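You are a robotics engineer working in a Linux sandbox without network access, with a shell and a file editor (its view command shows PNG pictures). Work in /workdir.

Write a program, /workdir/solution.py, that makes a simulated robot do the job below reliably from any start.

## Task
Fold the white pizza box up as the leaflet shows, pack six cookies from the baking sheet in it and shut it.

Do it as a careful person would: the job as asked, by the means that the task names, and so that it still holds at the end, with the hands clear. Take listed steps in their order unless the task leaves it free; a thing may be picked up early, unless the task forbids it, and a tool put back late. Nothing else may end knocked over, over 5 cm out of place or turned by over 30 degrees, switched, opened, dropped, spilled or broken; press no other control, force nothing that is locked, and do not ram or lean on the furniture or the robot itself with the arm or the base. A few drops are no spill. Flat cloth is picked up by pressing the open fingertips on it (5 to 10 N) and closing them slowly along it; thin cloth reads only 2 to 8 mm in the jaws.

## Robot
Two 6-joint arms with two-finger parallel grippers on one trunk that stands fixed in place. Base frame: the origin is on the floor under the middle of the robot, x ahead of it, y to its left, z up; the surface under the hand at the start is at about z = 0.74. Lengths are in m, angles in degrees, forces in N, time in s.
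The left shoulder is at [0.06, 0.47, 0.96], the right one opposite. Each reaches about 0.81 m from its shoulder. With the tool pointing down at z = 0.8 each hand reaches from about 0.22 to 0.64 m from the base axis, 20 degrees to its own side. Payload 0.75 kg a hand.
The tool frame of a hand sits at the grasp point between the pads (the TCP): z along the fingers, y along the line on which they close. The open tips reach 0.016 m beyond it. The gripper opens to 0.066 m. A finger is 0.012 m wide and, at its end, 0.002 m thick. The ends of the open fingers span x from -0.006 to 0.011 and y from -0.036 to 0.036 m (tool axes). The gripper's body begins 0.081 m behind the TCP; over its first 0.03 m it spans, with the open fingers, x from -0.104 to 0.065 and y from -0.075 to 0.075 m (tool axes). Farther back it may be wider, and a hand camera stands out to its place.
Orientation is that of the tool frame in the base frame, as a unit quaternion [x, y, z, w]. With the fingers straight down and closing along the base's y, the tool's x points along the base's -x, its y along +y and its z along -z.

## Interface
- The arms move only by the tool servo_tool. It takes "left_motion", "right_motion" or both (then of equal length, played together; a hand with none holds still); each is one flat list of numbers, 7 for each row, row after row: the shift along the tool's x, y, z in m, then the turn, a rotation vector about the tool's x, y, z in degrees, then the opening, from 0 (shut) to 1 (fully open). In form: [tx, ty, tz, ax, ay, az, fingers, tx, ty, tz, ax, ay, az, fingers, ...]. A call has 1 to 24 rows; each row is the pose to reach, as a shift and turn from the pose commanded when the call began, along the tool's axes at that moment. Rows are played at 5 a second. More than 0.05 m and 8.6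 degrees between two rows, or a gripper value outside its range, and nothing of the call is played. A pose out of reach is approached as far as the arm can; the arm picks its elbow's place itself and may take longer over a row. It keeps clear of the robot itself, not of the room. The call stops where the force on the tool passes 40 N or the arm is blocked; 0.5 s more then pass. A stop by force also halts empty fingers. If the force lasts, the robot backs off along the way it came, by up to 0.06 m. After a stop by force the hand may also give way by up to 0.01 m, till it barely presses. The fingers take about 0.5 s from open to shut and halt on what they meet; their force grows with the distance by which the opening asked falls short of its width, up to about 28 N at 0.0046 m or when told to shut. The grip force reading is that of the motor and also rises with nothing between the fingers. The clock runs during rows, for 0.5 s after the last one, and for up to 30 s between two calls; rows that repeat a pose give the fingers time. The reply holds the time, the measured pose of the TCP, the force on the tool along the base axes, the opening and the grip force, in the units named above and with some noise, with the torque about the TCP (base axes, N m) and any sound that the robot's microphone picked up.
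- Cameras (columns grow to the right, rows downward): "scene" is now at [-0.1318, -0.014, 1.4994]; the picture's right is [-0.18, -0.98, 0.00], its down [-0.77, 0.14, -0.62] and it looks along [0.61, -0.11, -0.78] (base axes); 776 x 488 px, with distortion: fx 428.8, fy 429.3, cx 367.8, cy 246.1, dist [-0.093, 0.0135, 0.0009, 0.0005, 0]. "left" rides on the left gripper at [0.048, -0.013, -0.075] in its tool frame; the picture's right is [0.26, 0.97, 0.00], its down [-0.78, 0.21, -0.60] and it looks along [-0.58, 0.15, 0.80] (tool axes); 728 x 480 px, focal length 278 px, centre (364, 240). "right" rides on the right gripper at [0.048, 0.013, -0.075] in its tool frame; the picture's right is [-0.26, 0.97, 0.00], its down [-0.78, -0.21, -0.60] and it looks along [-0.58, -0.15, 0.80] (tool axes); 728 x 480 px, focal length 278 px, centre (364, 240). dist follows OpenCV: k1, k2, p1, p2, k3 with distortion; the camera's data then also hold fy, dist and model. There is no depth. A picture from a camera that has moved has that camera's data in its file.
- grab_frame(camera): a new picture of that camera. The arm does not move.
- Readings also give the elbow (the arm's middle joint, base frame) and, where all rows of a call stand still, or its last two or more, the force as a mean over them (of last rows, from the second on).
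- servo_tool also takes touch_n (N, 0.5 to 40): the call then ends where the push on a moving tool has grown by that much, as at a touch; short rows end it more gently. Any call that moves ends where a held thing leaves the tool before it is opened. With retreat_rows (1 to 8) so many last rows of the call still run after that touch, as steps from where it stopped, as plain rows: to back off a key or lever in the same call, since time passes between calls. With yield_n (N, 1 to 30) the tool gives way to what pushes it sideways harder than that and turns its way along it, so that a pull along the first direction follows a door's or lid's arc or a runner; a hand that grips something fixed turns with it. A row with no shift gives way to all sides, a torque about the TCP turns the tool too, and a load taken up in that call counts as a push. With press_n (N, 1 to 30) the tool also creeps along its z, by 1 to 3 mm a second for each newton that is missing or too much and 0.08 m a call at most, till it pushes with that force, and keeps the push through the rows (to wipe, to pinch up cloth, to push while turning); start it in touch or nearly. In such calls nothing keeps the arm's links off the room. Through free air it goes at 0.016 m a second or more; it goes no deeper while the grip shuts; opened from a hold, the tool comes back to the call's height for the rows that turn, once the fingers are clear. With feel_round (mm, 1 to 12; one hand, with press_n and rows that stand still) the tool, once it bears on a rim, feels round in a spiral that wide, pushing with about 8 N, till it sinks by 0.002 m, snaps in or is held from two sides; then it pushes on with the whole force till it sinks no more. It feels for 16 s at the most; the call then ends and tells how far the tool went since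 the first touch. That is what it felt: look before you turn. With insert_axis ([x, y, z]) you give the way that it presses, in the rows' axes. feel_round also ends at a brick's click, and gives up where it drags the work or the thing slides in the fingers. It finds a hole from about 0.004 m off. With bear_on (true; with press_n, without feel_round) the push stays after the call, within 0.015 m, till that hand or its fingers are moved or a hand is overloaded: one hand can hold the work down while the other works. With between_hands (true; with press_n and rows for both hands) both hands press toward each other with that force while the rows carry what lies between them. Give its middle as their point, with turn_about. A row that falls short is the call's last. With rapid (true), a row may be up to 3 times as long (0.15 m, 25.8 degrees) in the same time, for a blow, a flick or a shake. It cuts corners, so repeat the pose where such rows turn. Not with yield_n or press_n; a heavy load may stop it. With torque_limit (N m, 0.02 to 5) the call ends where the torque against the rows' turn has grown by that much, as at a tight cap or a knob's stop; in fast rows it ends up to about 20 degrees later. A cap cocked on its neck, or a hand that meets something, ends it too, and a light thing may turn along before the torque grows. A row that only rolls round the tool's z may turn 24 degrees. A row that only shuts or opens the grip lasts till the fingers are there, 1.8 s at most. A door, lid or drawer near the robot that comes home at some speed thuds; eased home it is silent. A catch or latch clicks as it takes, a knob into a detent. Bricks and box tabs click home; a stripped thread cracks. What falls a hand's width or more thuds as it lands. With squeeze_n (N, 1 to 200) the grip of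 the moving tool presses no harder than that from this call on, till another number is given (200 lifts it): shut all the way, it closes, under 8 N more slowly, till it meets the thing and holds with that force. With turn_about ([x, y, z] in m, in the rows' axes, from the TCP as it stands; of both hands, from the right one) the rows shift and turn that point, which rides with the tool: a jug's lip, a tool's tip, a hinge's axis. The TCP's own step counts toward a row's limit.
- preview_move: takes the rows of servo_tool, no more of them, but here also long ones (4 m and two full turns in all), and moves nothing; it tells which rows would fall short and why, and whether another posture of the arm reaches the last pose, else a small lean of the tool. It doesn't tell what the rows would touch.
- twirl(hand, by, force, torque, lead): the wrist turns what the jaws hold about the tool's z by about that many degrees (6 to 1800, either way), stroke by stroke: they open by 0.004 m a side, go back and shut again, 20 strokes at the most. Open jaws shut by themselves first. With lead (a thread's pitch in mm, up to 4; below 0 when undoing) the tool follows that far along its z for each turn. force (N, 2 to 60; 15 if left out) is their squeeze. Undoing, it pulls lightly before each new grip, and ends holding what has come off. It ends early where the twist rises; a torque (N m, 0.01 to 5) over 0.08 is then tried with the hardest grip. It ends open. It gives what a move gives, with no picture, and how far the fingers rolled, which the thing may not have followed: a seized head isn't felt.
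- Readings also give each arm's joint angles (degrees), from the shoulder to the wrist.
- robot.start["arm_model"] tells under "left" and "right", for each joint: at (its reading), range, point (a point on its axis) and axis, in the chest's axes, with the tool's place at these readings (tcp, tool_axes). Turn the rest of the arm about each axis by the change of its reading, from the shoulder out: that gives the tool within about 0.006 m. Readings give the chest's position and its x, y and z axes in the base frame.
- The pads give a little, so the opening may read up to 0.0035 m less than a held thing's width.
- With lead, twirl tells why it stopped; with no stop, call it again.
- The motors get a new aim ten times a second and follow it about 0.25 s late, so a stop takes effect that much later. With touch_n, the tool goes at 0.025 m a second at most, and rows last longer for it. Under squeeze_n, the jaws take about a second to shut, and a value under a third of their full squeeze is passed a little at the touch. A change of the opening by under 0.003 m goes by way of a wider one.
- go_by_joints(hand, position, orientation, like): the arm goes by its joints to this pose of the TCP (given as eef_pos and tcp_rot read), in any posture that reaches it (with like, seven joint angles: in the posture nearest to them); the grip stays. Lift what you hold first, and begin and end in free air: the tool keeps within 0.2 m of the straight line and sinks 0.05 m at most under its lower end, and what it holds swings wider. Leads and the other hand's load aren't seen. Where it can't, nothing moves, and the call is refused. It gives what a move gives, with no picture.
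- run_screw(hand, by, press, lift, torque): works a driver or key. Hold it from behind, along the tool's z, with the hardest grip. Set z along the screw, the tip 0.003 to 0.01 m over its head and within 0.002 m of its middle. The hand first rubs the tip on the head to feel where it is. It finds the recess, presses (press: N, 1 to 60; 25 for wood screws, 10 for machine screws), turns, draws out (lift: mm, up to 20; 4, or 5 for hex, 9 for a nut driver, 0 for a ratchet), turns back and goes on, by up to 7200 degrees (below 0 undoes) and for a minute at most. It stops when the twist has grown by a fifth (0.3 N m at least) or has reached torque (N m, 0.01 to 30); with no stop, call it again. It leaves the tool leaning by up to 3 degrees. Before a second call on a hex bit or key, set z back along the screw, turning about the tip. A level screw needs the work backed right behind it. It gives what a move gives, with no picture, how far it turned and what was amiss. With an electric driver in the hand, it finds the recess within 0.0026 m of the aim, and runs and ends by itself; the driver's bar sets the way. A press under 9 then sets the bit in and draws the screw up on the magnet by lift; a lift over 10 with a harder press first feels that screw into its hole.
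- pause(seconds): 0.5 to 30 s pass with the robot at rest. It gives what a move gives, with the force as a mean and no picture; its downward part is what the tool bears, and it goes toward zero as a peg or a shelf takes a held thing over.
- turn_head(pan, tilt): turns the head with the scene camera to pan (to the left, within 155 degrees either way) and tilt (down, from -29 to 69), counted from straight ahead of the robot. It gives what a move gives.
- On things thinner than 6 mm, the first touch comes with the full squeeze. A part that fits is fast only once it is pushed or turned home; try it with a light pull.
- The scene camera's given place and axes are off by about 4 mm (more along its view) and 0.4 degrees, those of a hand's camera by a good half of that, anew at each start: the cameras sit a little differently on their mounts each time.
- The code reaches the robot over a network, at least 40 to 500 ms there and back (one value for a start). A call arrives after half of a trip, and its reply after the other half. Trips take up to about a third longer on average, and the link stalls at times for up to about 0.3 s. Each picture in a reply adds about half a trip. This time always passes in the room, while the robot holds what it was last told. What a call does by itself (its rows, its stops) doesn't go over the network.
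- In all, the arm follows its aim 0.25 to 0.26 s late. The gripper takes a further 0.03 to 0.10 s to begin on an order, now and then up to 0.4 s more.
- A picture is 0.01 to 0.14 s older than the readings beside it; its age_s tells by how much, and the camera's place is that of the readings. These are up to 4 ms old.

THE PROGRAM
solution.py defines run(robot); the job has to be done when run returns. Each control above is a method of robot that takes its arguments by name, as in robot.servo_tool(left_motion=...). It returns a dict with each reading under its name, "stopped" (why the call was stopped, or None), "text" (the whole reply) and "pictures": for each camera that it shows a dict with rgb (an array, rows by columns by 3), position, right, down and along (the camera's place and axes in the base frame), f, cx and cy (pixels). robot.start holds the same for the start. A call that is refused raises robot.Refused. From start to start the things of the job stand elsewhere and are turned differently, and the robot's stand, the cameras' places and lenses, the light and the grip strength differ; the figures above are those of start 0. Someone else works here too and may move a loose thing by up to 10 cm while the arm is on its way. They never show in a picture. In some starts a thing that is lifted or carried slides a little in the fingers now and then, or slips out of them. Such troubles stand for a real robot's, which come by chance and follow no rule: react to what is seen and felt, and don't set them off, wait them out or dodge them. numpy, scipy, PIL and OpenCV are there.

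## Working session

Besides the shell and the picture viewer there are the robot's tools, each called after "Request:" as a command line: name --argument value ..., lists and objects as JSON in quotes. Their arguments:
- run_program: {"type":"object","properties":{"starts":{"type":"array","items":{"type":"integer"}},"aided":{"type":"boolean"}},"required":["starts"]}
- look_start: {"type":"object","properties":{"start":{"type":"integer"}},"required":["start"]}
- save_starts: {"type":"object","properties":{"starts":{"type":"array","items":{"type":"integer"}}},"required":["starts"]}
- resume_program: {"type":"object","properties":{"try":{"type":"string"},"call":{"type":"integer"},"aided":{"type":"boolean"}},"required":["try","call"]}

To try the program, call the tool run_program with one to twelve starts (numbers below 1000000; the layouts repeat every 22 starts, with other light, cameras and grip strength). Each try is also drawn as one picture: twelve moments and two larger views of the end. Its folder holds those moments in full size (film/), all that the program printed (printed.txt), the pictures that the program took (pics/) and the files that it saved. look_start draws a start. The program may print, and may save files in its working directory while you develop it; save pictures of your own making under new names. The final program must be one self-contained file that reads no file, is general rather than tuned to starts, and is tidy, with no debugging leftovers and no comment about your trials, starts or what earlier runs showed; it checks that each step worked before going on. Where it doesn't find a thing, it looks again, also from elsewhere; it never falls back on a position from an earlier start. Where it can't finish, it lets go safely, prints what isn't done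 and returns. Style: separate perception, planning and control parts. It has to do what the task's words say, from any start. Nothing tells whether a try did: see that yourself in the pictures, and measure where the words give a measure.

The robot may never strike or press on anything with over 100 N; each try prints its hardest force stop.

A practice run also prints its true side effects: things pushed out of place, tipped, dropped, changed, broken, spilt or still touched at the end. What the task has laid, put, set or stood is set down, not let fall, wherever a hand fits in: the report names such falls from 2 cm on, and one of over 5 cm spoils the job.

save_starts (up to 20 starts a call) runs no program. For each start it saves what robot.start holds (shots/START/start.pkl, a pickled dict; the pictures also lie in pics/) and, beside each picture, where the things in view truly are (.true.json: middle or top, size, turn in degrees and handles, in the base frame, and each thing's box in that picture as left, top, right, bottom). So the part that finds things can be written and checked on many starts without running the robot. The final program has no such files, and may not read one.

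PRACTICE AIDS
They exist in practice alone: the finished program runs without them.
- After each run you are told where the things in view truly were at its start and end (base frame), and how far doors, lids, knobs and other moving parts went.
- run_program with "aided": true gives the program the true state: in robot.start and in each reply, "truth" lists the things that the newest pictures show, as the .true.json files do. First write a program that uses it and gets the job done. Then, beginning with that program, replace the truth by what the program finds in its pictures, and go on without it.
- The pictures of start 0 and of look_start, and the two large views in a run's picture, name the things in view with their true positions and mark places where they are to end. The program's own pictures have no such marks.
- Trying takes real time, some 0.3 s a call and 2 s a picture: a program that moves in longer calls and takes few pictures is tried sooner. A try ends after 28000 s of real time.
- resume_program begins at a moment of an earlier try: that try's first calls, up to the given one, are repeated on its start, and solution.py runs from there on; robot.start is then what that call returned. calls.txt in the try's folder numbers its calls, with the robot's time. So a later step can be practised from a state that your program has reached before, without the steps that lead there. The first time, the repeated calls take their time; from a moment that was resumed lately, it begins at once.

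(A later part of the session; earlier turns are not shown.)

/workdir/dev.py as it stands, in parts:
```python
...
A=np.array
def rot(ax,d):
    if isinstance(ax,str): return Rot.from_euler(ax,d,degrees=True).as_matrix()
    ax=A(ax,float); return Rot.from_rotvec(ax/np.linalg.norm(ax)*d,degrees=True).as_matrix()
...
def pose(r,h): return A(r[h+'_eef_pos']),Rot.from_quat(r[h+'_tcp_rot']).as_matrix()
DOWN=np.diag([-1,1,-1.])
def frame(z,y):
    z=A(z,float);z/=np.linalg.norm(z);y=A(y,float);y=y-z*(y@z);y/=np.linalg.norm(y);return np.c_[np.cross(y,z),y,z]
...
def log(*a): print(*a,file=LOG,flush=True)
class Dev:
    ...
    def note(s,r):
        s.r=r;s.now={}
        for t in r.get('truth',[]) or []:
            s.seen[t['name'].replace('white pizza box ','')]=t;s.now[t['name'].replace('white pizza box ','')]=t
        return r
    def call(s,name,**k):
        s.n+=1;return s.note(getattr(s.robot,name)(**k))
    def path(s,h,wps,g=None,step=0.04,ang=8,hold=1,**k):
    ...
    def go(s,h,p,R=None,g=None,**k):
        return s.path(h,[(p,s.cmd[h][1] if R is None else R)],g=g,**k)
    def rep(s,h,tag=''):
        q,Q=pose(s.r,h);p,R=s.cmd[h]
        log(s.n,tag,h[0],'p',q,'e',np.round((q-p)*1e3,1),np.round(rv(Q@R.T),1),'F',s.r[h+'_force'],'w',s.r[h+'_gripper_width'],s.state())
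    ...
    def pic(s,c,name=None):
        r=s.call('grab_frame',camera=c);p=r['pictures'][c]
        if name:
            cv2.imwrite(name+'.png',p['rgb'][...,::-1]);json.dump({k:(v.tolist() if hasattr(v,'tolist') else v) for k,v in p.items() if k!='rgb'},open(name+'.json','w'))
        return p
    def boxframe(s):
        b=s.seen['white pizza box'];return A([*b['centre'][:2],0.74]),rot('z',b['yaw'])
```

View /workdir/v/a.png

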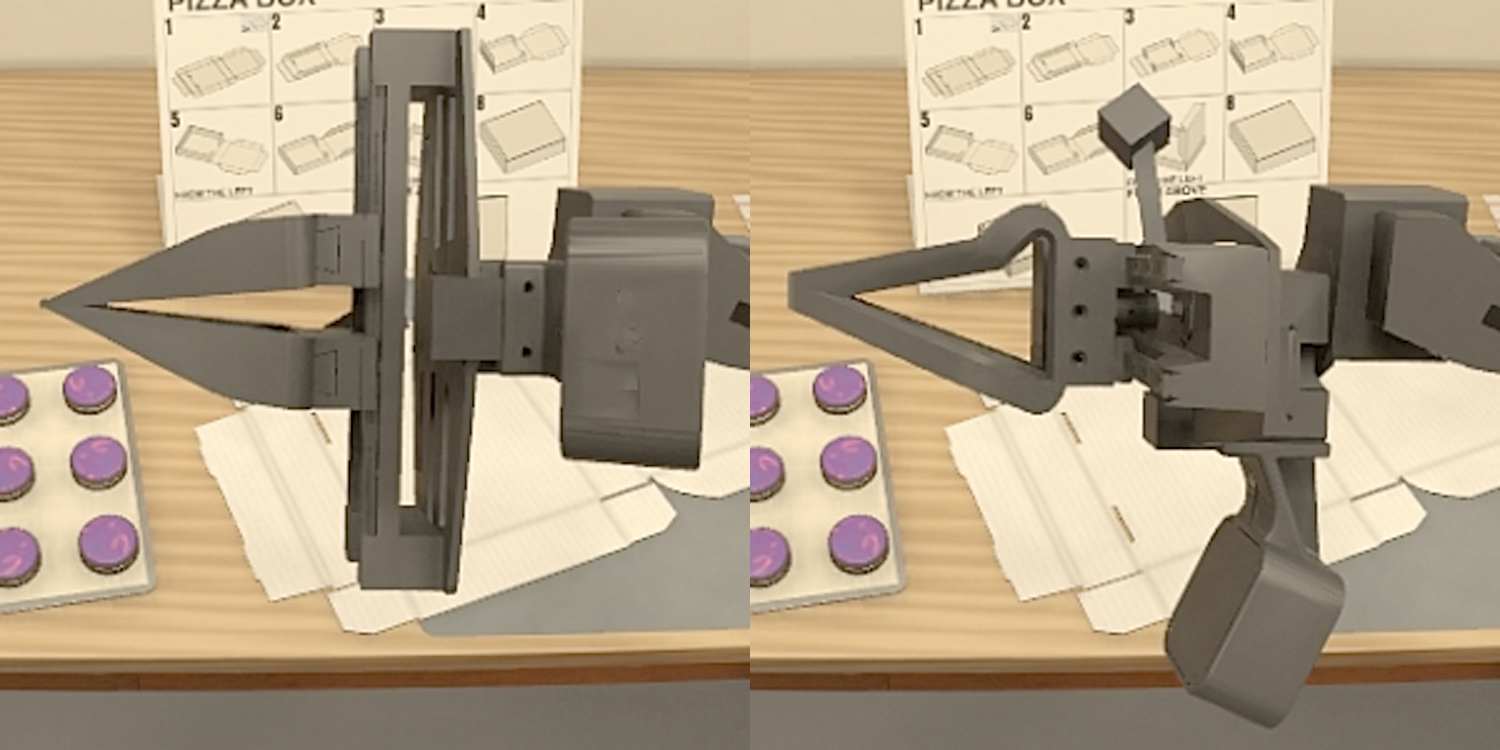

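```bash
cd /workdir; cat > solution.py <<'E'
import sys; sys.path.insert(0,'/workdir')
from dev import *
def run(robot):
    d=Dev(robot);h='right'
    o,B=d.boxframe()
    W=lambda *p:o+B@A(p)
    def T(tilt): return B@rot('y',tilt)@frame([0,0,-1],[1,0,0])
    def tip(p,R,y=0): return p-R@A([0.003,y,0.016])
    R=T(0)
    d.go(h,tip(W(0.165,0,0.08),R),R,g=0);d.rep(h);d.pic(h,'a0')
    for z in (0.02,0.01,0.005,0,-0.004,-0.008):
        d.go(h,tip(W(0.165,0,z),R),R,hold=2);d.rep(h,f'z{z}')
    d.pic(h,'a1')
    d.go(h,tip(W(0.165,0,-0.003),R),R,hold=2)
    for x in (0.15,0.14,0.13):
        d.go(h,tip(W(x,0,-0.003),R),R,step=0.004);d.rep(h,f'x{x}')
    d.pic(h,'a2');d.rep(h)
    d.go(h,tip(W(0.11,0,0.02),R),R,step=0.004);d.rep(h)
    d.go(h,tip(W(0.15,0,0.06),R),R);d.rep(h)
    o,B=d.boxframe()
    R=T(58)
    d.go(h,tip(W(0.17,0,0.06),R,0.034),R,g=1);d.rep(h,'tilt');d.pic(h,'b0')
    for z in (0.01,0.005,0,-0.004,-0.008):
        d.go(h,tip(W(0.17,0,z),R,0.034),R,hold=2);d.rep(h,f'z{z}')
    for x in (0.15,0.14,0.13,0.12):
        d.go(h,tip(W(x,0,-0.006),R,0.034),R,step=0.004);d.rep(h,f'x{x}')
    d.pic(h,'b1');d.rep(h);d.pic('scene','b2');d.rep(h)
E
cat > mon.py <<'E'
import sys,cv2,numpy as np,glob
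run=sorted(glob.glob('/workdir/runs/*'+(sys.argv[1] if sys.argv[1]!='-' else '')+'*'))[-1]
cols=int(sys.argv[2]);sc=float(sys.argv[3]);ims=[]
for n in sys.argv[4:]:
    for f in sorted(glob.glob(f'{run}/{n}.png')):
        im=cv2.resize(cv2.imread(f),(int(728*sc),int(480*sc)),interpolation=cv2.INTER_AREA)
        cv2.putText(im,f.split('/')[-1][:-4],(4,16),0,0.55,(0,255,255),2);ims.append(im)
ims+=[ims[0]*0]*(-len(ims)%cols)
cv2.imwrite('/workdir/v/a.png',np.vstack([np.hstack(ims[i:i+cols]) for i in range(0,len(ims),cols)]))
E
```

```text
(no output)
```

Request:
run_program --starts '[0]' --aided true

```text
start 0: the program crashed; ended at 18 s after 14 calls; force stops 2, the hardest at 42 N; side effects: none; picture: runs/005_start0/film.png
truly, at the start (base frame, m): white pizza box middle [0.443, -0.223, 0.741], turned -161.0 degrees; cookie middle [0.407, 0.16, 0.753], turned -161.0 degrees; white pizza box inside top [0.443, -0.225, 0.743], turned -161.0 degrees; cookie middle [0.338, 0.068, 0.753], turned 149.0 degrees; cookie middle [0.489, 0.172, 0.753], turned -61.0 degrees; cookie middle [0.501, 0.093, 0.753], turned -11.0 degrees; cookie middle [0.419, 0.081, 0.753], turned -111.0 degrees; cookie middle [0.326, 0.148, 0.753], turned 99.0 degrees; white pizza box right front ear middle [0.288, -0.142, 0.741], turned to -0.0 degrees (shut 90.0, open 0.0); white pizza box front wall middle [0.402, -0.104, 0.741], turned to -0.0 degrees (shut 90.0, open 0.0); white pizza box wall top middle [0.393, -0.078, 0.741], turned to -0.0 degrees (shut 90.0, open 0.0); white pizza box inner wall middle [0.385, -0.053, 0.741], turned to 0.0 degrees (shut 90.0, open 0.0); white pizza box right side middle [0.329, -0.262, 0.741], turned to 0.0 degrees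 (shut 90.0, open 0.0); baking sheet middle [0.413, 0.12, 0.742], turned -81.0 degrees; white pizza box left front ear middle [0.516, -0.064, 0.741], turned to -0.0 degrees (shut 90.0, open 0.0); white pizza box left side middle [0.557, -0.184, 0.741], turned to 0.0 degrees (shut 90.0, open 0.0)
truly, at the end (base frame, m): white pizza box middle [0.443, -0.223, 0.741], turned -161.0 degrees; cookie middle [0.407, 0.16, 0.753], turned -161.0 degrees; white pizza box inside top [0.443, -0.225, 0.743], turned -161.0 degrees; cookie middle [0.338, 0.068, 0.753], turned 149.0 degrees; cookie middle [0.489, 0.172, 0.753], turned -61.0 degrees; cookie middle [0.501, 0.093, 0.753], turned -11.0 degrees; cookie middle [0.419, 0.081, 0.753], turned -111.0 degrees; cookie middle [0.326, 0.148, 0.753], turned 99.0 degrees; white pizza box right side middle [0.329, -0.262, 0.741], turned to 0.0 degrees (shut 90.0, open 0.0); white pizza box right front ear middle [0.288, -0.142, 0.741], turned to -0.0 degrees (shut 90.0, open 0.0); white pizza box right back ear middle [0.369, -0.381, 0.741], turned to 0.0 degrees (shut 90.0, open 0.0); white pizza box front wall middle [0.402, -0.104, 0.741], turned to -0.0 degrees (shut 90.0, open 0.0); white pizza box back wall middle [0.484, -0.342, 0.741], turned to -0.0 degrees (shut 90.0, open 0.0); white pizza box wall top middle [0.393, -0.078, 0.741], turned to -0.0 degrees (shut 90.0, open 0.0); white pizza box inner wall middle [0.385, -0.053, 0.741], turned to 0.0 degrees (shut 90.0, open 0.0); white pizza box right lid wing middle [0.419, -0.495, 0.741], turned to 0.0 degrees (shut 90.0, open 0.0)
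truly, parts that move: white pizza box right front ear turns from 90 (shut) to 0 (open) degrees: -0 at the start, -0 to -0 on the way, -0 at the end; white pizza box front wall turns from 90 (shut) to 0 (open) degrees: -0 at the start, -0 to -0 on the way, -0 at the end; white pizza box wall top turns from 90 (shut) to 0 (open) degrees: -0 at the start, -0 to -0 on the way, -0 at the end; white pizza box inner wall turns from 90 (shut) to 0 (open) degrees: 0 at the start, 0 to 0 on the way, 0 at the end; white pizza box right side turns from 90 (shut) to 0 (open) degrees: 0 at the start, 0 to 0 on the way, 0 at the end; white pizza box left front ear turns from 90 (shut) to 0 (open) degrees: -0 at the start, -0 to -0 on the way, -0 at the end; white pizza box left side turns from 90 (shut) to 0 (open) degrees: 0 at the start, 0 to 0 on the way, 0 at the end; white pizza box right back ear turns from 90 (shut) to 0 (open) degrees: 0 at the start, 0 to 0 on the way, 0 at the end
Traceback (most recent call last):
  File "solution.py", line 17, in run
    d.pic(h,'a2');d.rep(h)
                  ~~~~~^^^
  File "/workdir/dev.py", line 45, in rep
    q,Q=pose(s.r,h);p,R=s.cmd[h]
        ~~~~^^^^^^^
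  File "/workdir/dev.py", line 9, in pose
    def pose(r,h): return A(r[h+'_eef_pos']),Rot.from_quat(r[h+'_tcp_rot']).as_matrix()
                            ~^^^^^^^^^^^^^^
KeyError: 'right_eef_pos'
```

```bash
cd /workdir; cat $(ls -d runs/*|tail -1)/log.txt; python3 mon.py - 3 0.7 a0 a1 a2 b0 b1 b2
```

```text
1  r p [ 0.287  -0.2699  0.8401] e [1.  4.  4.1] [ 0.9 -0.3 -0. ] F [0.5, 0.0, 2.0] w 0.0 box[0.443, -0.223, 0.741] -161.0 t0
3 z0.02 r p [ 0.2892 -0.269   0.7814] e [3.2 4.9 5.4] [ 1.  -0.4 -0. ] F [1.4, -0.3, 1.5] w 0.0 box[0.443, -0.223, 0.741] -161.0 t0
4 z0.01 r p [ 0.289  -0.269   0.7704] e [3.  4.9 4.4] [ 0.9 -0.3 -0. ] F [0.6, 1.2, 1.7] w 0.0 box[0.443, -0.223, 0.741] -161.0 t0
5 z0.005 r p [ 0.2888 -0.2696  0.765 ] e [2.8 4.3 4. ] [ 0.8 -0.1 -0. ] F [-0.2, 0.6, 1.6] w 0.0 box[0.443, -0.223, 0.741] -161.0 t0
6 z0 r p [ 0.2891 -0.2696  0.7601] e [3.1 4.3 4.1] [ 0.8 -0.3 -0. ] F [-0.7, 0.1, 2.1] w 0.0 box[0.443, -0.223, 0.741] -161.0 t0
7 z-0.004 r p [ 0.2886 -0.2697  0.7563] e [2.6 4.2 4.3] [ 0.8 -0.3 -0. ] F [0.3, 0.0, 4.8] w 0.0 box[0.443, -0.223, 0.741] -161.0 t0
8 z-0.008 r p [ 0.2888 -0.2698  0.7562] e [2.8 4.1 8.2] [ 0.8 -0.3 -0. ] F [-4.4, -4.3, 25.3] w 0.0 box[0.443, -0.223, 0.741] -161.0 t0
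11 x0.15 r p [ 0.2891 -0.2697  0.7562] e [-11.1  -0.7   3.2] [-0.2  1.1 -0.2] F [-14.7, -8.1, 19.4] w 0.0 box[0.443, -0.223, 0.741] -161.0 t0
STOP stopped in row 4 (right hand): the force on the tool passed its limit at 41 N (the readings are from after the stop); the commanded pose is now the measured one
12 x0.14 r p [ 0.2854 -0.2708  0.7563] e [0. 0. 0.] [0. 0. 0.] F [-6.1, -4.9, 12.6] w 0.0123 box[0.443, -0.223, 0.741] -161.0 t0
STOP stopped in row 8 (right hand): the force on the tool passed its limit at 42 N (the readings are from after the stop); the commanded pose is now the measured one
13 x0.13 r p [ 0.2958 -0.2677  0.7563] e [0. 0. 0.] [0. 0. 0.] F [-0.7, 0.8, 5.7] w 0.0 box[0.443, -0.223, 0.741] -161.0 t0
```

View /workdir/v/a.png

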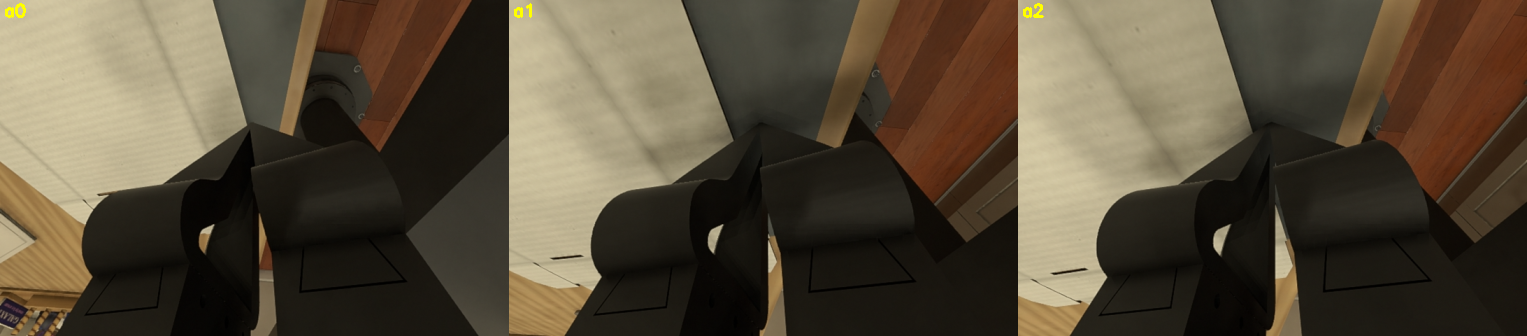

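```bash
cd /workdir; python3 - <<'E'
s=open('dev.py').read()
s=s.replace("s.r=r;s.now={}","s.r={**s.r,**r};s.now={}")
s=s.replace("    def rep(s","""    def jump(s,h,p,R,**k):
        r=s.call('go_by_joints',hand=h,position=[float(x) for x in p],orientation=[float(x) for x in Rot.from_matrix(R).as_quat()],**k)
        s.cmd[h]=(A(p,float),R);return r
    def rep(s""")
open('dev.py','w').write(s)
E
cat > solution.py <<'E'
import sys; sys.path.insert(0,'/workdir')
from dev import *
def run(robot):
    d=Dev(robot);h='right';d.state=lambda:''
    P=A([0.4,-0.25,0.83])
    r=d.jump(h,P,DOWN);d.rep(h,'jump');log(r['text'][:200])
    d.call('pause',seconds=2);d.rep(h,'pause')
    for ax in range(3):
        for s in (0.03,0,-0.03,0,0.002,0.004,0.002,0):
            d.go(h,P+np.eye(3)[ax]*s,hold=0);d.rep(h,f'ax{ax} {s}')
    for p in ([0.55,-0.1,0.83],[0.3,-0.5,0.83],[0.5,-0.5,0.83],[0.35,0.0,0.83]):
        d.go(h,p);d.rep(h);d.call('pause',seconds=2);d.rep(h,'pause')
E
```

```text
(no output)
```

Request:
run_program --starts '[0]'

```text
start 0: the program ran to its end; ended at 45 s after 34 calls; force stops 0; side effects: none; picture: runs/006_start0/film.png
truly, at the start (base frame, m): white pizza box middle [0.443, -0.223, 0.741], turned -161.0 degrees; cookie middle [0.407, 0.16, 0.753], turned -161.0 degrees; white pizza box inside top [0.443, -0.225, 0.743], turned -161.0 degrees; cookie middle [0.338, 0.068, 0.753], turned 149.0 degrees; cookie middle [0.489, 0.172, 0.753], turned -61.0 degrees; cookie middle [0.501, 0.093, 0.753], turned -11.0 degrees; cookie middle [0.419, 0.081, 0.753], turned -111.0 degrees; cookie middle [0.326, 0.148, 0.753], turned 99.0 degrees; white pizza box right front ear middle [0.288, -0.142, 0.741], turned to -0.0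 degrees (shut 90.0, open 0.0); white pizza box front wall middle [0.402, -0.104, 0.741], turned to -0.0 degrees (shut 90.0, open 0.0); white pizza box wall top middle [0.393, -0.078, 0.741], turned to -0.0 degrees (shut 90.0, open 0.0); white pizza box inner wall middle [0.385, -0.053, 0.741], turned to 0.0 degrees (shut 90.0, open 0.0); white pizza box right side middle [0.329, -0.262, 0.741], turned to 0.0 degrees (shut 90.0, open 0.0); baking sheet middle [0.413, 0.12, 0.742], turned -81.0 degrees; white pizza box left front ear middle [0.516, -0.064, 0.741], turned to -0.0 degrees (shut 90.0, open 0.0); white pizza box left side middle [0.557, -0.184, 0.741], turned to 0.0 degrees (shut 90.0, open 0.0)
truly, at the end (base frame, m): white pizza box middle [0.443, -0.223, 0.741], turned -161.0 degrees; cookie middle [0.407, 0.16, 0.753], turned -161.0 degrees; white pizza box inside top [0.443, -0.225, 0.743], turned -161.0 degrees; cookie middle [0.338, 0.068, 0.753], turned 149.0 degrees; cookie middle [0.489, 0.172, 0.753], turned -61.0 degrees; cookie middle [0.501, 0.093, 0.753], turned -11.0 degrees; cookie middle [0.419, 0.081, 0.753], turned -111.0 degrees; cookie middle [0.326, 0.148, 0.753], turned 99.0 degrees; white pizza box inner wall middle [0.385, -0.053, 0.741], turned to 0.0 degrees (shut 90.0, open 0.0); white pizza box wall top middle [0.393, -0.078, 0.741], turned to -0.0 degrees (shut 90.0, open 0.0); white pizza box front wall middle [0.402, -0.104, 0.741], turned to -0.0 degrees (shut 90.0, open 0.0); white pizza box right front ear middle [0.288, -0.142, 0.741], turned to -0.0 degrees (shut 90.0, open 0.0); baking sheet middle [0.413, 0.12, 0.742], turned -81.0 degrees; white pizza box left front ear middle [0.516, -0.064, 0.741], turned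 to -0.0 degrees (shut 90.0, open 0.0); white pizza box right side middle [0.329, -0.262, 0.741], turned to 0.0 degrees (shut 90.0, open 0.0); white pizza box left side middle [0.557, -0.184, 0.741], turned to 0.0 degrees (shut 90.0, open 0.0)
truly, parts that move: white pizza box right front ear turns from 90 (shut) to 0 (open) degrees: -0 at the start, -0 to -0 on the way, -0 at the end; white pizza box front wall turns from 90 (shut) to 0 (open) degrees: -0 at the start, -0 to -0 on the way, -0 at the end; white pizza box wall top turns from 90 (shut) to 0 (open) degrees: -0 at the start, -0 to -0 on the way, -0 at the end; white pizza box inner wall turns from 90 (shut) to 0 (open) degrees: 0 at the start, 0 to 0 on the way, 0 at the end; white pizza box right side turns from 90 (shut) to 0 (open) degrees: 0 at the start, 0 to 0 on the way, 0 at the end; white pizza box left front ear turns from 90 (shut) to 0 (open) degrees: -0 at the start, -0 to -0 on the way, -0 at the end; white pizza box left side turns from 90 (shut) to 0 (open) degrees: 0 at the start, 0 to 0 on the way, 0 at the end; white pizza box back wall turns from 90 (shut) to 0 (open) degrees: -0 at the start, -0 to -0 on the way, -0 at the end
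```

```bash
cd /workdir; cat $(ls -d runs/*|tail -1)/log.txt | sed 's/ r p \[[^]]*\]//; s/w 0.*//'; python3 -c "
import pickle
for i in range(0,22,3):
    s=pickle.load(open(f'shots/{i}/start.pkl','rb'));print(s['left_eef_pos'],s['left_tcp_rot'],s['right_eef_pos'],s['right_tcp_rot'],s['pictures']['scene']['position'])
"
```

```text
1 jump e [-0.5  0.  -1.3] [-0.1  0.1  0.2] F [0.7, -0.2, 1.7] 
clock: 1.6
left_eef_pos: [0.3158, 0.1607, 1.0587]
left_tcp_rot: [0.002, 1.0, 0.008, -0.003]
left_force: [-1.0, 0.4, -0.4]
left_moment: [-0.03, 0.03, -0.03]
left_gripper_width: 0.0658
left_grip_force: 
2 pause e [-0.8 -0.3 -2. ] [-0.2  0.2  0.2] F [0.6, -0.8, 1.1] 
3 ax0 0.03 e [-6.  -3.9 -6.6] [-0.3  0.6  0.1] F [-3.9, -1.7, 1.0] 
4 ax0 0 e [ -1.8  -4.1 -10.8] [-1.   1.5  0.3] F [3.9, 3.4, -1.7] 
5 ax0 -0.03 e [ -0.3  -3.6 -10.6] [-1.   1.4  0.3] F [4.0, 2.6, -2.3] 
6 ax0 0 e [-3.7 -2.9 -4.6] [-0.5  0.7  0.1] F [-3.7, -2.4, 1.7] 
7 ax0 0.002 e [-3.4 -1.7 -4.7] [-0.5  0.7  0.2] F [-4.4, -2.6, 0.2] 
8 ax0 0.004 e [-4.4 -1.6 -4.4] [-0.5  0.7  0.2] F [-3.2, -2.7, 0.5] 
9 ax0 0.002 e [-2.3 -1.6 -4.4] [-0.5  0.7  0.2] F [-0.3, -0.5, 0.6] 
10 ax0 0 e [-0.9 -2.2 -4.9] [-0.6  0.8  0.1] F [3.5, 1.2, -0.1] 
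11 ax1 0.03 e [-5.3 -3.9 -4.5] [-0.6  0.7  0.2] F [-4.1, -2.6, 1.0] 
12 ax1 0 e [ -4.3  -1.7 -10.2] [-1.   1.5  0. ] F [4.4, 2.9, -1.7] 
13 ax1 -0.03 e [-3.8 -2.  -9.2] [-0.9  1.5  0. ] F [5.0, 2.2, -1.6] 
14 ax1 0 e [-6.6 -4.5 -3.8] [-0.5  0.7  0.3] F [-4.2, -2.0, 0.7] 
15 ax1 0.002 e [-5.2 -5.3 -4.1] [-0.5  0.7  0.1] F [-3.5, -3.1, 1.2] 
16 ax1 0.004 e [-4.8 -4.5 -4.1] [-0.5  0.7  0.1] F [-4.6, -2.5, 1.2] 
17 ax1 0.002 e [-4.8 -2.5 -4.5] [-0.5  0.8  0.1] F [-1.8, -1.5, 1.0] 
18 ax1 0 e [-4.5 -0.9 -4.5] [-0.5  0.7  0.2] F [0.3, 0.0, 0.4] 
19 ax2 0.03 e [ -6.6  -3.1 -15.6] [-1.3  1.8  0.2] F [0.7, 0.3, -2.5] 
20 ax2 0 e [-1.3  0.2 -0.4] [-0.3  0.3  0.2] F [1.3, -0.4, 2.4] 
21 ax2 -0.03 e [-1.4 -0.1 -1.4] [-0.3  0.3  0.2] F [1.7, 0.5, 1.9] 
22 ax2 0 e [ -7.2  -4.9 -14.7] [-1.3  1.8  0.2] F [-0.4, -0.3, -3.9] 
23 ax2 0.002 e [ -7.5  -5.  -15.3] [-1.3  1.8  0.2] F [0.2, -0.1, -3.1] 
24 ax2 0.004 e [ -7.7  -5.3 -14.9] [-1.3  1.8  0.2] F [0.2, -1.1, -3.4] 
25 ax2 0.002 e [ -7.5  -5.2 -12.7] [-1.3  1.8  0.2] F [0.0, 0.3, -2.5] 
26 ax2 0 e [ -6.3  -4.4 -10.5] [-1.1  1.6  0.2] F [0.7, 0.9, -0.1] 
27  e [-10.1 -12.8  -9.2] [-0.7  0.9  0.1] F [-3.3, -2.2, 1.5] 
28 pause e [ -7.9 -11.1  -5.5] [-0.2  0.2  0.1] F [-0.3, 0.0, 1.6] 
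29  e [-9.4 -6.  -3.3] [0.1 1.  0.2] F [4.2, 0.0, -1.7] 
30 pause e [-9.6 -6.3 -3.6] [0.1 0.9 0.2] F [2.1, -0.1, -2.1] 
31  e [-13.6  -8.5  -5.3] [0.  0.9 0.1] F [-4.4, 0.8, 0.8] 
32 pause e [-12.8  -8.6  -4.8] [0.  0.9 0.1] F [-5.6, 0.5, 0.0] 
33  e [ -8.5 -10.5  -5.5] [-0.9  0.5  0.5] F [-4.3, -6.7, 0.0] 
34 pause e [ -8.3 -10.3  -5.5] [-0.9  0.5  0.3] F [-3.2, -6.0, 0.1] 
[0.3153, 0.1604, 1.0588] [0.002, 1.0, 0.006, -0.004] [0.3211, -0.1469, 1.0457] [-0.002, 1.0, -0.007, -0.004] [-0.1318 -0.014   1.4994]
[0.3707, 0.3292, 1.0445] [0.0, 1.0, 0.004, -0.007] [0.2866, 0.0251, 0.9444] [-0.002, 1.0, -0.008, -0.003] [-0.1357  0.0215  1.4967]
[0.3815, 0.1683, 0.9689] [0.002, 1.0, 0.005, -0.005] [0.2623, -0.1195, 1.07] [-0.002, 1.0, -0.005, -0.005] [-0.1465 -0.0213  1.4855]
[0.3464, 0.0649, 1.0211] [0.002, 1.0, 0.007, -0.005] [0.4032, -0.2952, 1.0277] [-0.001, 1.0, -0.004, -0.006] [-0.1357 -0.0338  1.5028]
[0.3376, 0.4671, 1.0366] [-0.001, 1.0, 0.0, -0.005] [0.2868, 0.0181, 0.9443] [-0.003, 1.0, -0.009, -0.004] [-0.1285 -0.0107  1.5033]
[0.33, 0.1237, 1.0101] [0.003, 1.0, 0.006, -0.005] [0.4161, -0.2033, 0.9667] [-0.002, 1.0, -0.004, -0.007] [-0.1289 -0.0036  1.5018]
[0.3085, 0.1712, 1.0566] [0.001, 1.0, 0.005, -0.005] [0.3481, -0.0519, 0.9876] [-0.003, 1.0, -0.007, -0.005] [-0.1326 -0.0046  1.4967]
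[0.37, 0.1925, 0.9931] [0.001, 1.0, 0.004, -0.007] [0.3343, -0.1126, 1.0473] [-0.003, 1.0, -0.006, -0.004] [-0.1388 -0.0136  1.4909]
```

```bash
cd /workdir; cat >> dev.py <<'E'
class Kin:
    def __init__(s,start,h):
        m=start['arm_model'][h];k=[0,1,3,4,5,6]
        s.at=A(m['at'])[k];s.rng=A(m['range'])[k];s.pt=A(m['point'])[k]+start['chest position'];s.ax=A(m['axis'])[k]
        s.ax/=np.linalg.norm(s.ax,axis=1)[:,None]
        s.p=A(m['tcp'])+start['chest position'];s.R=Rot.from_matrix(A(m['tool_axes']).T).as_matrix()
    def fk(s,q):
        R=np.eye(3);t=np.zeros(3);P=[];X=[]
        Q=Rot.from_rotvec(s.ax*(q-s.at)[:,None],degrees=True).as_matrix()
        for i in range(6):
            P.append(R@s.pt[i]+t);X.append(R@s.ax[i]);t=t+R@(s.pt[i]-Q[i]@s.pt[i]);R=R@Q[i]
        p=R@s.p+t;P=A(P);X=A(X)
        return p,R@s.R,np.c_[np.cross(X,p-P),X].T,P
    def ik(s,p,R,q):
        q=A(q,float)
        for _ in range(60):
            a,Q,J,_=s.fk(q);e=np.r_[p-a,Rot.from_matrix(R@Q.T).as_rotvec()]
            if np.abs(e).max()<2e-5: break
            dq=np.degrees(np.linalg.solve(J.T@J+1e-5*np.eye(6),J.T@e));q=np.clip(q+dq*min(1,20/np.abs(dq).max()),s.rng[:,0],s.rng[:,1])
        return q,np.abs(e).max()
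def joints(r,h): return A(r[h+'_joint angles'])[[0,1,3,4,5,6]]
E
cat > solution.py <<'E'
import sys; sys.path.insert(0,'/workdir')
from dev import *
def run(robot):
    d=Dev(robot);h='right';K=Kin(robot.start,h)
    def rep(tag):
        q,Q=pose(d.r,h);p,R=d.cmd[h];j=joints(d.r,h)
        jc,_=K.ik(p,R,j);jm,_=K.ik(q,Q,j)
        log(f"{d.r['clock']:.1f}",tag,'e',np.round((q-p)*1e3,1),'dq',np.round(jm-jc,1),'F',d.r[h+'_force'],f'z{q[2]}')
    P=A([0.4,-0.25,0.83])
    r=d.jump(h,P,DOWN);rep('jump')
    for step,hold in((0.04,1),(0.04,5),(0.015,3)):
        d.go(h,[0.55,-0.1,0.83],step=step,hold=hold);rep('far')
        d.go(h,P+[0,0,0.03],step=step,hold=hold);d.go(h,P,step=step,hold=hold);rep('back')
    r=d.jump(h,P+[0,0,0.1],DOWN);rep('jump')
    d.go(h,P,hold=3);rep('down')
    for z in (0.77,0.762,0.76,0.758,0.756,0.754,0.752,0.750):
        d.go(h,[0.4,-0.25,z],hold=1);rep(z)
    d.call('pause',seconds=2);rep('pause')
    for z in (0.752,0.754,0.756,0.758,0.76,0.764,0.768,0.772,0.776,0.78):
        d.go(h,[0.4,-0.25,z],hold=1);rep(z)
E
```

```text
(no output)
```

Request:
run_program --starts '[0]'

```text
start 0: the program ran to its end; ended at 49 s after 31 calls; force stops 0; side effects: none; picture: runs/007_start0/film.png
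truly, at the start (base frame, m): white pizza box middle [0.443, -0.223, 0.741], turned -161.0 degrees; cookie middle [0.407, 0.16, 0.753], turned -161.0 degrees; white pizza box inside top [0.443, -0.225, 0.743], turned -161.0 degrees; cookie middle [0.338, 0.068, 0.753], turned 149.0 degrees; cookie middle [0.489, 0.172, 0.753], turned -61.0 degrees; cookie middle [0.501, 0.093, 0.753], turned -11.0 degrees; cookie middle [0.419, 0.081, 0.753], turned -111.0 degrees; cookie middle [0.326, 0.148, 0.753], turned 99.0 degrees; white pizza box right front ear middle [0.288, -0.142, 0.741], turned to -0.0 degrees (shut 90.0, open 0.0); white pizza box front wall middle [0.402, -0.104, 0.741], turned to -0.0 degrees (shut 90.0, open 0.0); white pizza box wall top middle [0.393, -0.078, 0.741], turned to -0.0 degrees (shut 90.0, open 0.0); white pizza box inner wall middle [0.385, -0.053, 0.741], turned to 0.0 degrees (shut 90.0, open 0.0); white pizza box right side middle [0.329, -0.262, 0.741], turned to 0.0 degrees (shut 90.0, open 0.0); baking sheet middle [0.413, 0.12, 0.742], turned -81.0 degrees; white pizza box left front ear middle [0.516, -0.064, 0.741], turned to -0.0 degrees (shut 90.0, open 0.0); white pizza box left side middle [0.557, -0.184, 0.741], turned to 0.0 degrees (shut 90.0, open 0.0)
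truly, at the end (base frame, m): white pizza box middle [0.443, -0.223, 0.741], turned -161.0 degrees; cookie middle [0.407, 0.16, 0.753], turned -161.0 degrees; white pizza box inside top [0.443, -0.225, 0.743], turned -161.0 degrees; cookie middle [0.338, 0.068, 0.753], turned 149.0 degrees; cookie middle [0.489, 0.172, 0.753], turned -61.0 degrees; cookie middle [0.501, 0.093, 0.753], turned -11.0 degrees; cookie middle [0.419, 0.081, 0.753], turned -111.0 degrees; cookie middle [0.326, 0.148, 0.753], turned 99.0 degrees; white pizza box right side middle [0.329, -0.262, 0.742], turned to 0.1 degrees (shut 90.0, open 0.0); white pizza box back wall middle [0.484, -0.342, 0.742], turned to 0.0 degrees (shut 90.0, open 0.0); white pizza box right back ear middle [0.369, -0.381, 0.742], turned to 0.1 degrees (shut 90.0, open 0.0); white pizza box front wall middle [0.402, -0.104, 0.742], turned to 0.0 degrees (shut 90.0, open 0.0); white pizza box right front ear middle [0.288, -0.142, 0.742], turned to -0.0 degrees (shut 90.0, open 0.0); white pizza box wall top middle [0.393, -0.078, 0.742], turned to -0.0 degrees (shut 90.0, open 0.0); white pizza box left side middle [0.557, -0.184, 0.742], turned to 0.0 degrees (shut 90.0, open 0.0); white pizza box inner wall middle [0.384, -0.053, 0.742], turned to -0.0 degrees (shut 90.0, open 0.0)
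truly, parts that move: white pizza box right front ear turns from 90 (shut) to 0 (open) degrees: -0 at the start, -0 to -0 on the way, -0 at the end; white pizza box front wall turns from 90 (shut) to 0 (open) degrees: -0 at the start, -0 to -0 on the way, 0 at the end; white pizza box wall top turns from 90 (shut) to 0 (open) degrees: -0 at the start, -0 to -0 on the way, -0 at the end; white pizza box inner wall turns from 90 (shut) to 0 (open) degrees: 0 at the start, 0 to 0 on the way, -0 at the end; white pizza box right side turns from 90 (shut) to 0 (open) degrees: 0 at the start, 0 to 0.1 on the way, 0.1 at the end; white pizza box left front ear turns from 90 (shut) to 0 (open) degrees: -0 at the start, -0 to -0 on the way, -0 at the end; white pizza box left side turns from 90 (shut) to 0 (open) degrees: 0 at the start, 0 to 0 on the way, 0 at the end; white pizza box back wall turns from 90 (shut) to 0 (open) degrees: -0 at the start, -0 to 0.1 on the way, 0 at the end
```

```bash
cd /workdir; cat $(ls -d runs/*|tail -1)/log.txt
```

```text
1.6 jump e [-0.9 -0.4 -1.1] dq [ 0.   0.1  0.2 -0.  -0.1 -0.2] F [0.7, -0.2, 1.7] z0.8289
3.8 far e [ -9.1 -11.6  -8.7] dq [-0.3  3.9 -5.4 -0.1  2.7 -0.3] F [-1.7, -2.7, 0.0] z0.8213
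7.1 back e [-9.4 -9.2 -1.3] dq [-0.4 -1.5  2.9 -0.  -1.  -0.5] F [0.0, 1.2, 2.2] z0.8287
10.0 far e [-12.5 -13.4 -22.1] dq [-0.3  3.9 -5.2  0.   2.8 -0.3] F [4.3, 3.6, -2.4] z0.8079
14.8 back e [-9.4 -8.4 -1.3] dq [-0.3 -1.5  2.8 -0.  -0.9 -0.4] F [0.1, 0.5, 1.5] z0.8287
19.1 far e [ -9.5 -12.2 -10. ] dq [-0.4  3.9 -5.6 -0.   2.9 -0.4] F [1.6, 0.8, 1.3] z0.82
25.1 back e [-8.8 -8.2 -1.8] dq [-0.3 -1.4  2.8 -0.1 -1.1 -0.3] F [0.2, 0.4, 1.9] z0.8282
26.3 jump e [ -3.2  -4.3 -16.2] dq [-0.2  1.7  1.  -0.1 -0.4 -0.1] F [1.1, 0.8, -3.6] z0.9138
28.1 down e [-0.8 -1.2 -1.2] dq [-0.   0.1  0.1 -0.1  0.1  0. ] F [1.4, -0.1, 1.4] z0.8288
29.3 0.77 e [-0.8 -1.2  0.1] dq [-0.1 -0.1  0.1  0.   0.2 -0.1] F [1.2, 0.1, 1.6] z0.7701
30.3 0.762 e [-1.4 -1.4 -0.8] dq [-0.   0.   0.2 -0.1  0.1  0.1] F [1.3, 0.7, 3.2] z0.7612
31.4 0.76 e [-1.6 -1.7 -0.5] dq [-0.  -0.1  0.3 -0.1  0.1  0. ] F [1.6, 0.2, 1.4] z0.7595
32.4 0.758 e [-1.6 -1.7  1.2] dq [-0.  -0.3  0.3 -0.1  0.3  0. ] F [-2.1, -2.5, 10.5] z0.7592
33.4 0.756 e [-1.4 -1.7  3.1] dq [-0.  -0.6  0.3 -0.2  0.5  0.2] F [-3.6, -1.9, 17.6] z0.7591
34.4 0.754 e [-1.3 -1.8  5.1] dq [-0.1 -0.9  0.3 -0.2  0.8  0.3] F [-5.4, -3.9, 22.3] z0.7591
35.5 0.752 e [-1.1 -1.8  7. ] dq [-0.1 -1.1  0.3 -0.2  1.1  0.5] F [-8.8, -5.3, 25.3] z0.759
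36.5 0.75 e [-0.9 -1.7  9. ] dq [-0.  -1.4  0.3 -0.3  1.2  0.8] F [-8.5, -5.9, 29.8] z0.759
39.1 pause e [-0.6 -1.6  9. ] dq [-0.1 -1.4  0.3 -0.1  1.2  0.8] F [-9.3, -7.2, 30.3] z0.759
40.1 0.752 e [-0.5 -1.6  7. ] dq [-0.1 -1.1  0.3 -0.1  0.9  0.9] F [-8.3, -5.4, 28.6] z0.759
41.1 0.754 e [-0.5 -1.6  5. ] dq [-0.1 -0.8  0.3 -0.1  0.6  0.9] F [-6.8, -3.0, 23.8] z0.759
42.1 0.756 e [-0.5 -1.5  3.1] dq [-0.1 -0.6  0.3 -0.1  0.4  0.9] F [-4.4, -2.2, 19.4] z0.7591
43.1 0.758 e [-0.6 -1.5  1.1] dq [-0.  -0.3  0.2 -0.3  0.2  1.1] F [-3.3, -2.3, 14.2] z0.7591
44.1 0.76 e [-0.7 -1.5 -0.8] dq [-0.  -0.   0.2 -0.3 -0.1  1. ] F [-0.6, -0.3, 9.8] z0.7592
45.2 0.764 e [-1.3 -1.5 -4.8] dq [-0.   0.6  0.2 -0.1 -0.5 -0.1] F [2.0, 2.2, 2.5] z0.7592
46.2 0.768 e [-3.7 -3.1 -8.6] dq [-0.   1.1  0.3 -0.2 -0.3 -0.1] F [2.4, 1.7, -2.1] z0.7594
47.2 0.772 e [ -5.3  -4.1 -12.5] dq [ 0.   1.6  0.3 -0.3 -0.3 -0. ] F [2.5, 1.8, -4.0] z0.7595
48.2 0.776 e [ -6.1  -4.6 -13.5] dq [-0.   1.8  0.4 -0.2 -0.2 -0.1] F [0.9, 0.4, -3.2] z0.7625
49.4 0.78 e [ -5.8  -4.4 -13.2] dq [-0.1  1.6  0.5 -0.  -0.5 -0.3] F [2.5, 1.6, -3.3] z0.7668
```

```bash
cd /workdir; cat > vis.py <<'E'
import numpy as np, cv2, json
from scipy.spatial.transform import Rotation as Rot
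from scipy.ndimage import map_coordinates
A=np.array
HALF=A([(0,-204),(36,-204),(38,-207),(68,-207),(70,-204),(92,-204),(92,-156.6),(98,-156.6),(98,-159),(133,-159),(143,-140),(143,-98),(145,-98),(145,98),(143,98),(143,138),(133,157),(98,157),(94,157),(100,166),(107,175),(118,188),(132.5,203),(132.5,326),(94,340),(92.5,345),(88,348),(76,386),(0,386)])*1e-3
def outline(half=None):
    H=HALF if half is None else half
    return np.r_[H[1:-1],H[-2:0:-1]*[-1,1]]
SLOTS=[A([(35,-96.7),(35,-92.3),(71,-92.3),(71,-96.7)])*1e-3,A([(-71,-96.7),(-71,-92.3),(-35,-92.3),(-35,-96.7)])*1e-3]
def samples(step=0.006):
    P=[];T=[];I=[];k=0
    for poly in [outline()]+SLOTS:
        for a,b in zip(poly,np.roll(poly,-1,0)):
            L=np.linalg.norm(b-a);k+=1
            if L<0.008: continue
            n=max(1,int(L/step))
            for t in (np.arange(n)+.5)/n: P.append([*(a+(b-a)*t),0.003]);T.append([*((b-a)/L),0]);I.append(k-1)
    return A(P),A(T),A(I)
class Cam:
    def __init__(s,c):
        s.c=c;s.R=Rot.from_matrix(A([c['right'],c['down'],c['along']]).T).as_matrix();s.p=A(c['position'],float);s.rgb=c['rgb']
    @staticmethod
    def load(f):
        c=json.load(open(f+'.json'));c['rgb']=cv2.imread(f+'.png')[...,::-1].copy();return Cam(c)
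    def px(s,q):
        c=s.c;z=np.maximum(q[...,2],1e-3);x,y=q[...,0]/z,q[...,1]/z
        if 'dist' in c:
            k1,k2,p1,p2,k3=c['dist'];r2=np.minimum(x*x+y*y,3);k=1+k1*r2+k2*r2*r2+k3*r2**3
            x,y=x*k+2*p1*x*y+p2*(r2+2*x*x),y*k+p1*(r2+2*y*y)+2*p2*x*y
        return np.stack([c['f']*x+c['cx']-.5,c.get('fy',c['f'])*y+c['cy']-.5],-1)
def fit_flat(cam,o,B,ranges=(40,30,20,12,8,5,3,3),dbg=None):
    """returns camera (p,R) in box frame"""
    P,T,I=samples();N=np.c_[T[:,1],-T[:,0],T[:,2]]
    R=B.T@cam.R;p=B.T@(cam.p-o)
    blue=cv2.GaussianBlur(cam.rgb[...,2].astype(np.float32),(0,0),0.7);lum=cam.rgb.max(2).astype(np.float32)
    dark=cv2.morphologyEx((lum<55).astype(np.uint8),cv2.MORPH_OPEN,np.ones((7,7)));dark=cv2.dilate(dark,np.ones((7,7))).astype(np.float32)
    H,W=blue.shape;p0=p.copy()
    for rg in ranges:
        f=lambda X,p=p,R=R:cam.px((X-p)@R)
        u=f(P);t=f(P+T*1e-3)-u;t/=np.linalg.norm(t,axis=1)[:,None]+1e-9;n=np.c_[t[:,1],-t[:,0]];n*=np.sign(((f(P+N*1e-3)-u)*n).sum(1))[:,None]
        s=np.arange(-rg-1,rg+1.01,0.5);L=u[:,None]+s[None,:,None]*n[:,None]
        pr=map_coordinates(blue,[L[...,1],L[...,0]],order=1,mode='nearest');dk=map_coordinates(dark,[L[...,1],L[...,0]],order=0,cval=1)
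        g=(pr[:,:-4]-pr[:,4:])*(dk[:,2:-2]<.5);sc=g*np.exp(-.5*(s[2:-2]/rg)**2);k=np.clip(sc.argmax(1),1,g.shape[1]-2);i=np.arange(len(k))
        a,b,c=g[i,k-1],g[i,k],g[i,k+1];d=s[2:-2][k]+0.5*np.clip(.5*(a-c)/np.minimum(a-2*b+c,-1e-6),-.5,.5)
        ok=(b>15)&(dk[:,len(s)//2]<.5)&(((P-p)@R)[:,2]>0.03)&(a>0)&(c>0)
        tgt=u+d[:,None]*n
        for it in range(4):
            def res(x): return ((cam.px((P[ok]-p-x[:3])@(Rot.from_rotvec(x[3:]).as_matrix()@R))-tgt[ok])*n[ok]).sum(1)
            r=res(np.zeros(6));J=A([(res(e*1e-5)-r)/1e-5 for e in np.eye(6)]).T
            sg=max(0.5,rg/6);w=1/(1+(r/sg)**2)/sg**2;Pw=np.diag([1/.004**2]*3+[0]*3)
            x=-np.linalg.solve(J.T@(J*w[:,None])+Pw+1e-6*np.eye(6),J.T@(w*r)+Pw@np.r_[p-p0,0,0,0])
            p=p+x[:3];R=Rot.from_rotvec(x[3:]).as_matrix()@R
    if dbg is not None: dbg.update(I=I[ok],r=r,P=P[ok],scale=np.linalg.norm(((cam.px((P+N*1e-3-p)@R)-cam.px((P-p)@R))*n).sum(1)[:,None],axis=1)[ok])
    return p,R,int((np.abs(r)<1).sum()),float(np.median(np.abs(r)))
def ortho(cam,p,R,s=2000,yr=(-0.22,0.40),xr=(-0.155,0.155)):
    Y,X=np.meshgrid(np.arange(yr[0],yr[1],1/s),np.arange(xr[0],xr[1],1/s))
    uv=cam.px((np.stack([X,Y,0*X+.003],-1)-p)@R).astype(np.float32)
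    im=cv2.remap(cam.rgb[...,::-1].copy(),uv[...,0],uv[...,1],cv2.INTER_CUBIC)
    for poly in [outline()]+SLOTS: cv2.polylines(im,[np.round((poly[:,::-1]-[yr[0],xr[0]])*s*8).astype(np.int32)],True,(0,0,255),1,cv2.LINE_AA,3)
    return im
E
cat > t1.py <<'E'
from vis import *
np.set_printoptions(precision=1,suppress=True,linewidth=200)
o=A([0.443,-0.223,0.74]);B=Rot.from_euler('z',-161.2,degrees=True).as_matrix();ims=[];E={}
for f in ['000_right','002_right','007_right','009_right','011_right','014_scene','000_scene']:
    c=Cam.load('runs/003_start0/pics/'+f);D={}
    p,R,n,m=fit_flat(c,o,B,dbg=D)
    print(f,(o+B@p-c.p)*1e3,Rot.from_matrix(B@R@c.R.T).as_rotvec(degrees=True),n,round(m,2))
    ims.append(ortho(c,p,R))
    for i,r,s in zip(D['I'],D['r'],D['scale']): E.setdefault(i,[]).append(-r/s)
O=np.r_[outline(),SLOTS[0],SLOTS[1]]*1e3
print([(tuple(O[i].round(1).tolist()),round(float(np.median(v)),1)) for i,v in sorted(E.items())])
cv2.imwrite('v/a.png',np.vstack([ims[1],ims[3]]))
E
python3 t1.py
```

```text
000_right [2.9 2.2 6.7] [ 0.8 -0.4  1.6] 214 0.13
002_right [-1.5 -4.9  2.7] [ 0.6 -1.5  1.8] 131 0.16
007_right [-3.4 -4.9 -1.3] [ 0.6 -2.   1.5] 104 0.08
009_right [2.6 1.1 0.8] [ 1.  -0.6  1.1] 145 0.22
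011_right [ 2.  -3.2  1.5] [ 1.2 -1.   1.1] 152 0.2
014_scene [-0.4  7.  11.9] [ 0.3  0.2 -0.1] 274 0.1
000_scene [-0.6  7.3 11.6] [ 0.3  0.3 -0.1] 270 0.1
[((38.0, -207.0), -0.3), ((70.0, -204.0), -0.3), ((92.0, -204.0), -0.1), ((98.0, -159.0), -0.1), ((133.0, -159.0), -0.3), ((143.0, -140.0), 0.0), ((145.0, -98.0), 0.1), ((143.0, 98.0), 0.1), ((143.0, 138.0), -0.2), ((133.0, 157.0), 0.0), ((94.0, 157.0), 1.5), ((100.0, 166.0), 6.7), ((107.0, 175.0), 6.6), ((118.0, 188.0), 2.3), ((132.5, 203.0), -0.0), ((132.5, 326.0), -0.7), ((88.0, 348.0), -0.3), ((76.0, 386.0), 0.5), ((-76.0, 386.0), -0.5), ((-94.0, 340.0), -1.7), ((-132.5, 326.0), 0.0), ((-132.5, 203.0), 3.4), ((-118.0, 188.0), 7.1), ((-107.0, 175.0), 7.1), ((-100.0, 166.0), 3.4), ((-98.0, 157.0), -1.3), ((-133.0, 157.0), -0.6), ((-143.0, 138.0), 0.3), ((-145.0, 98.0), 0.1), ((-143.0, -98.0), 0.2), ((-143.0, -140.0), -0.1), ((-133.0, -159.0), -0.1), ((-92.0, -156.6), 0.4), ((-92.0, -204.0), -0.3), ((-68.0, -207.0), -0.3), ((-36.0, -204.0), -0.5), ((35.0, -92.3), 0.1), ((71.0, -96.7), -0.4), ((-71.0, -92.3), 0.1), ((-35.0, -96.7), -0.5)]
```

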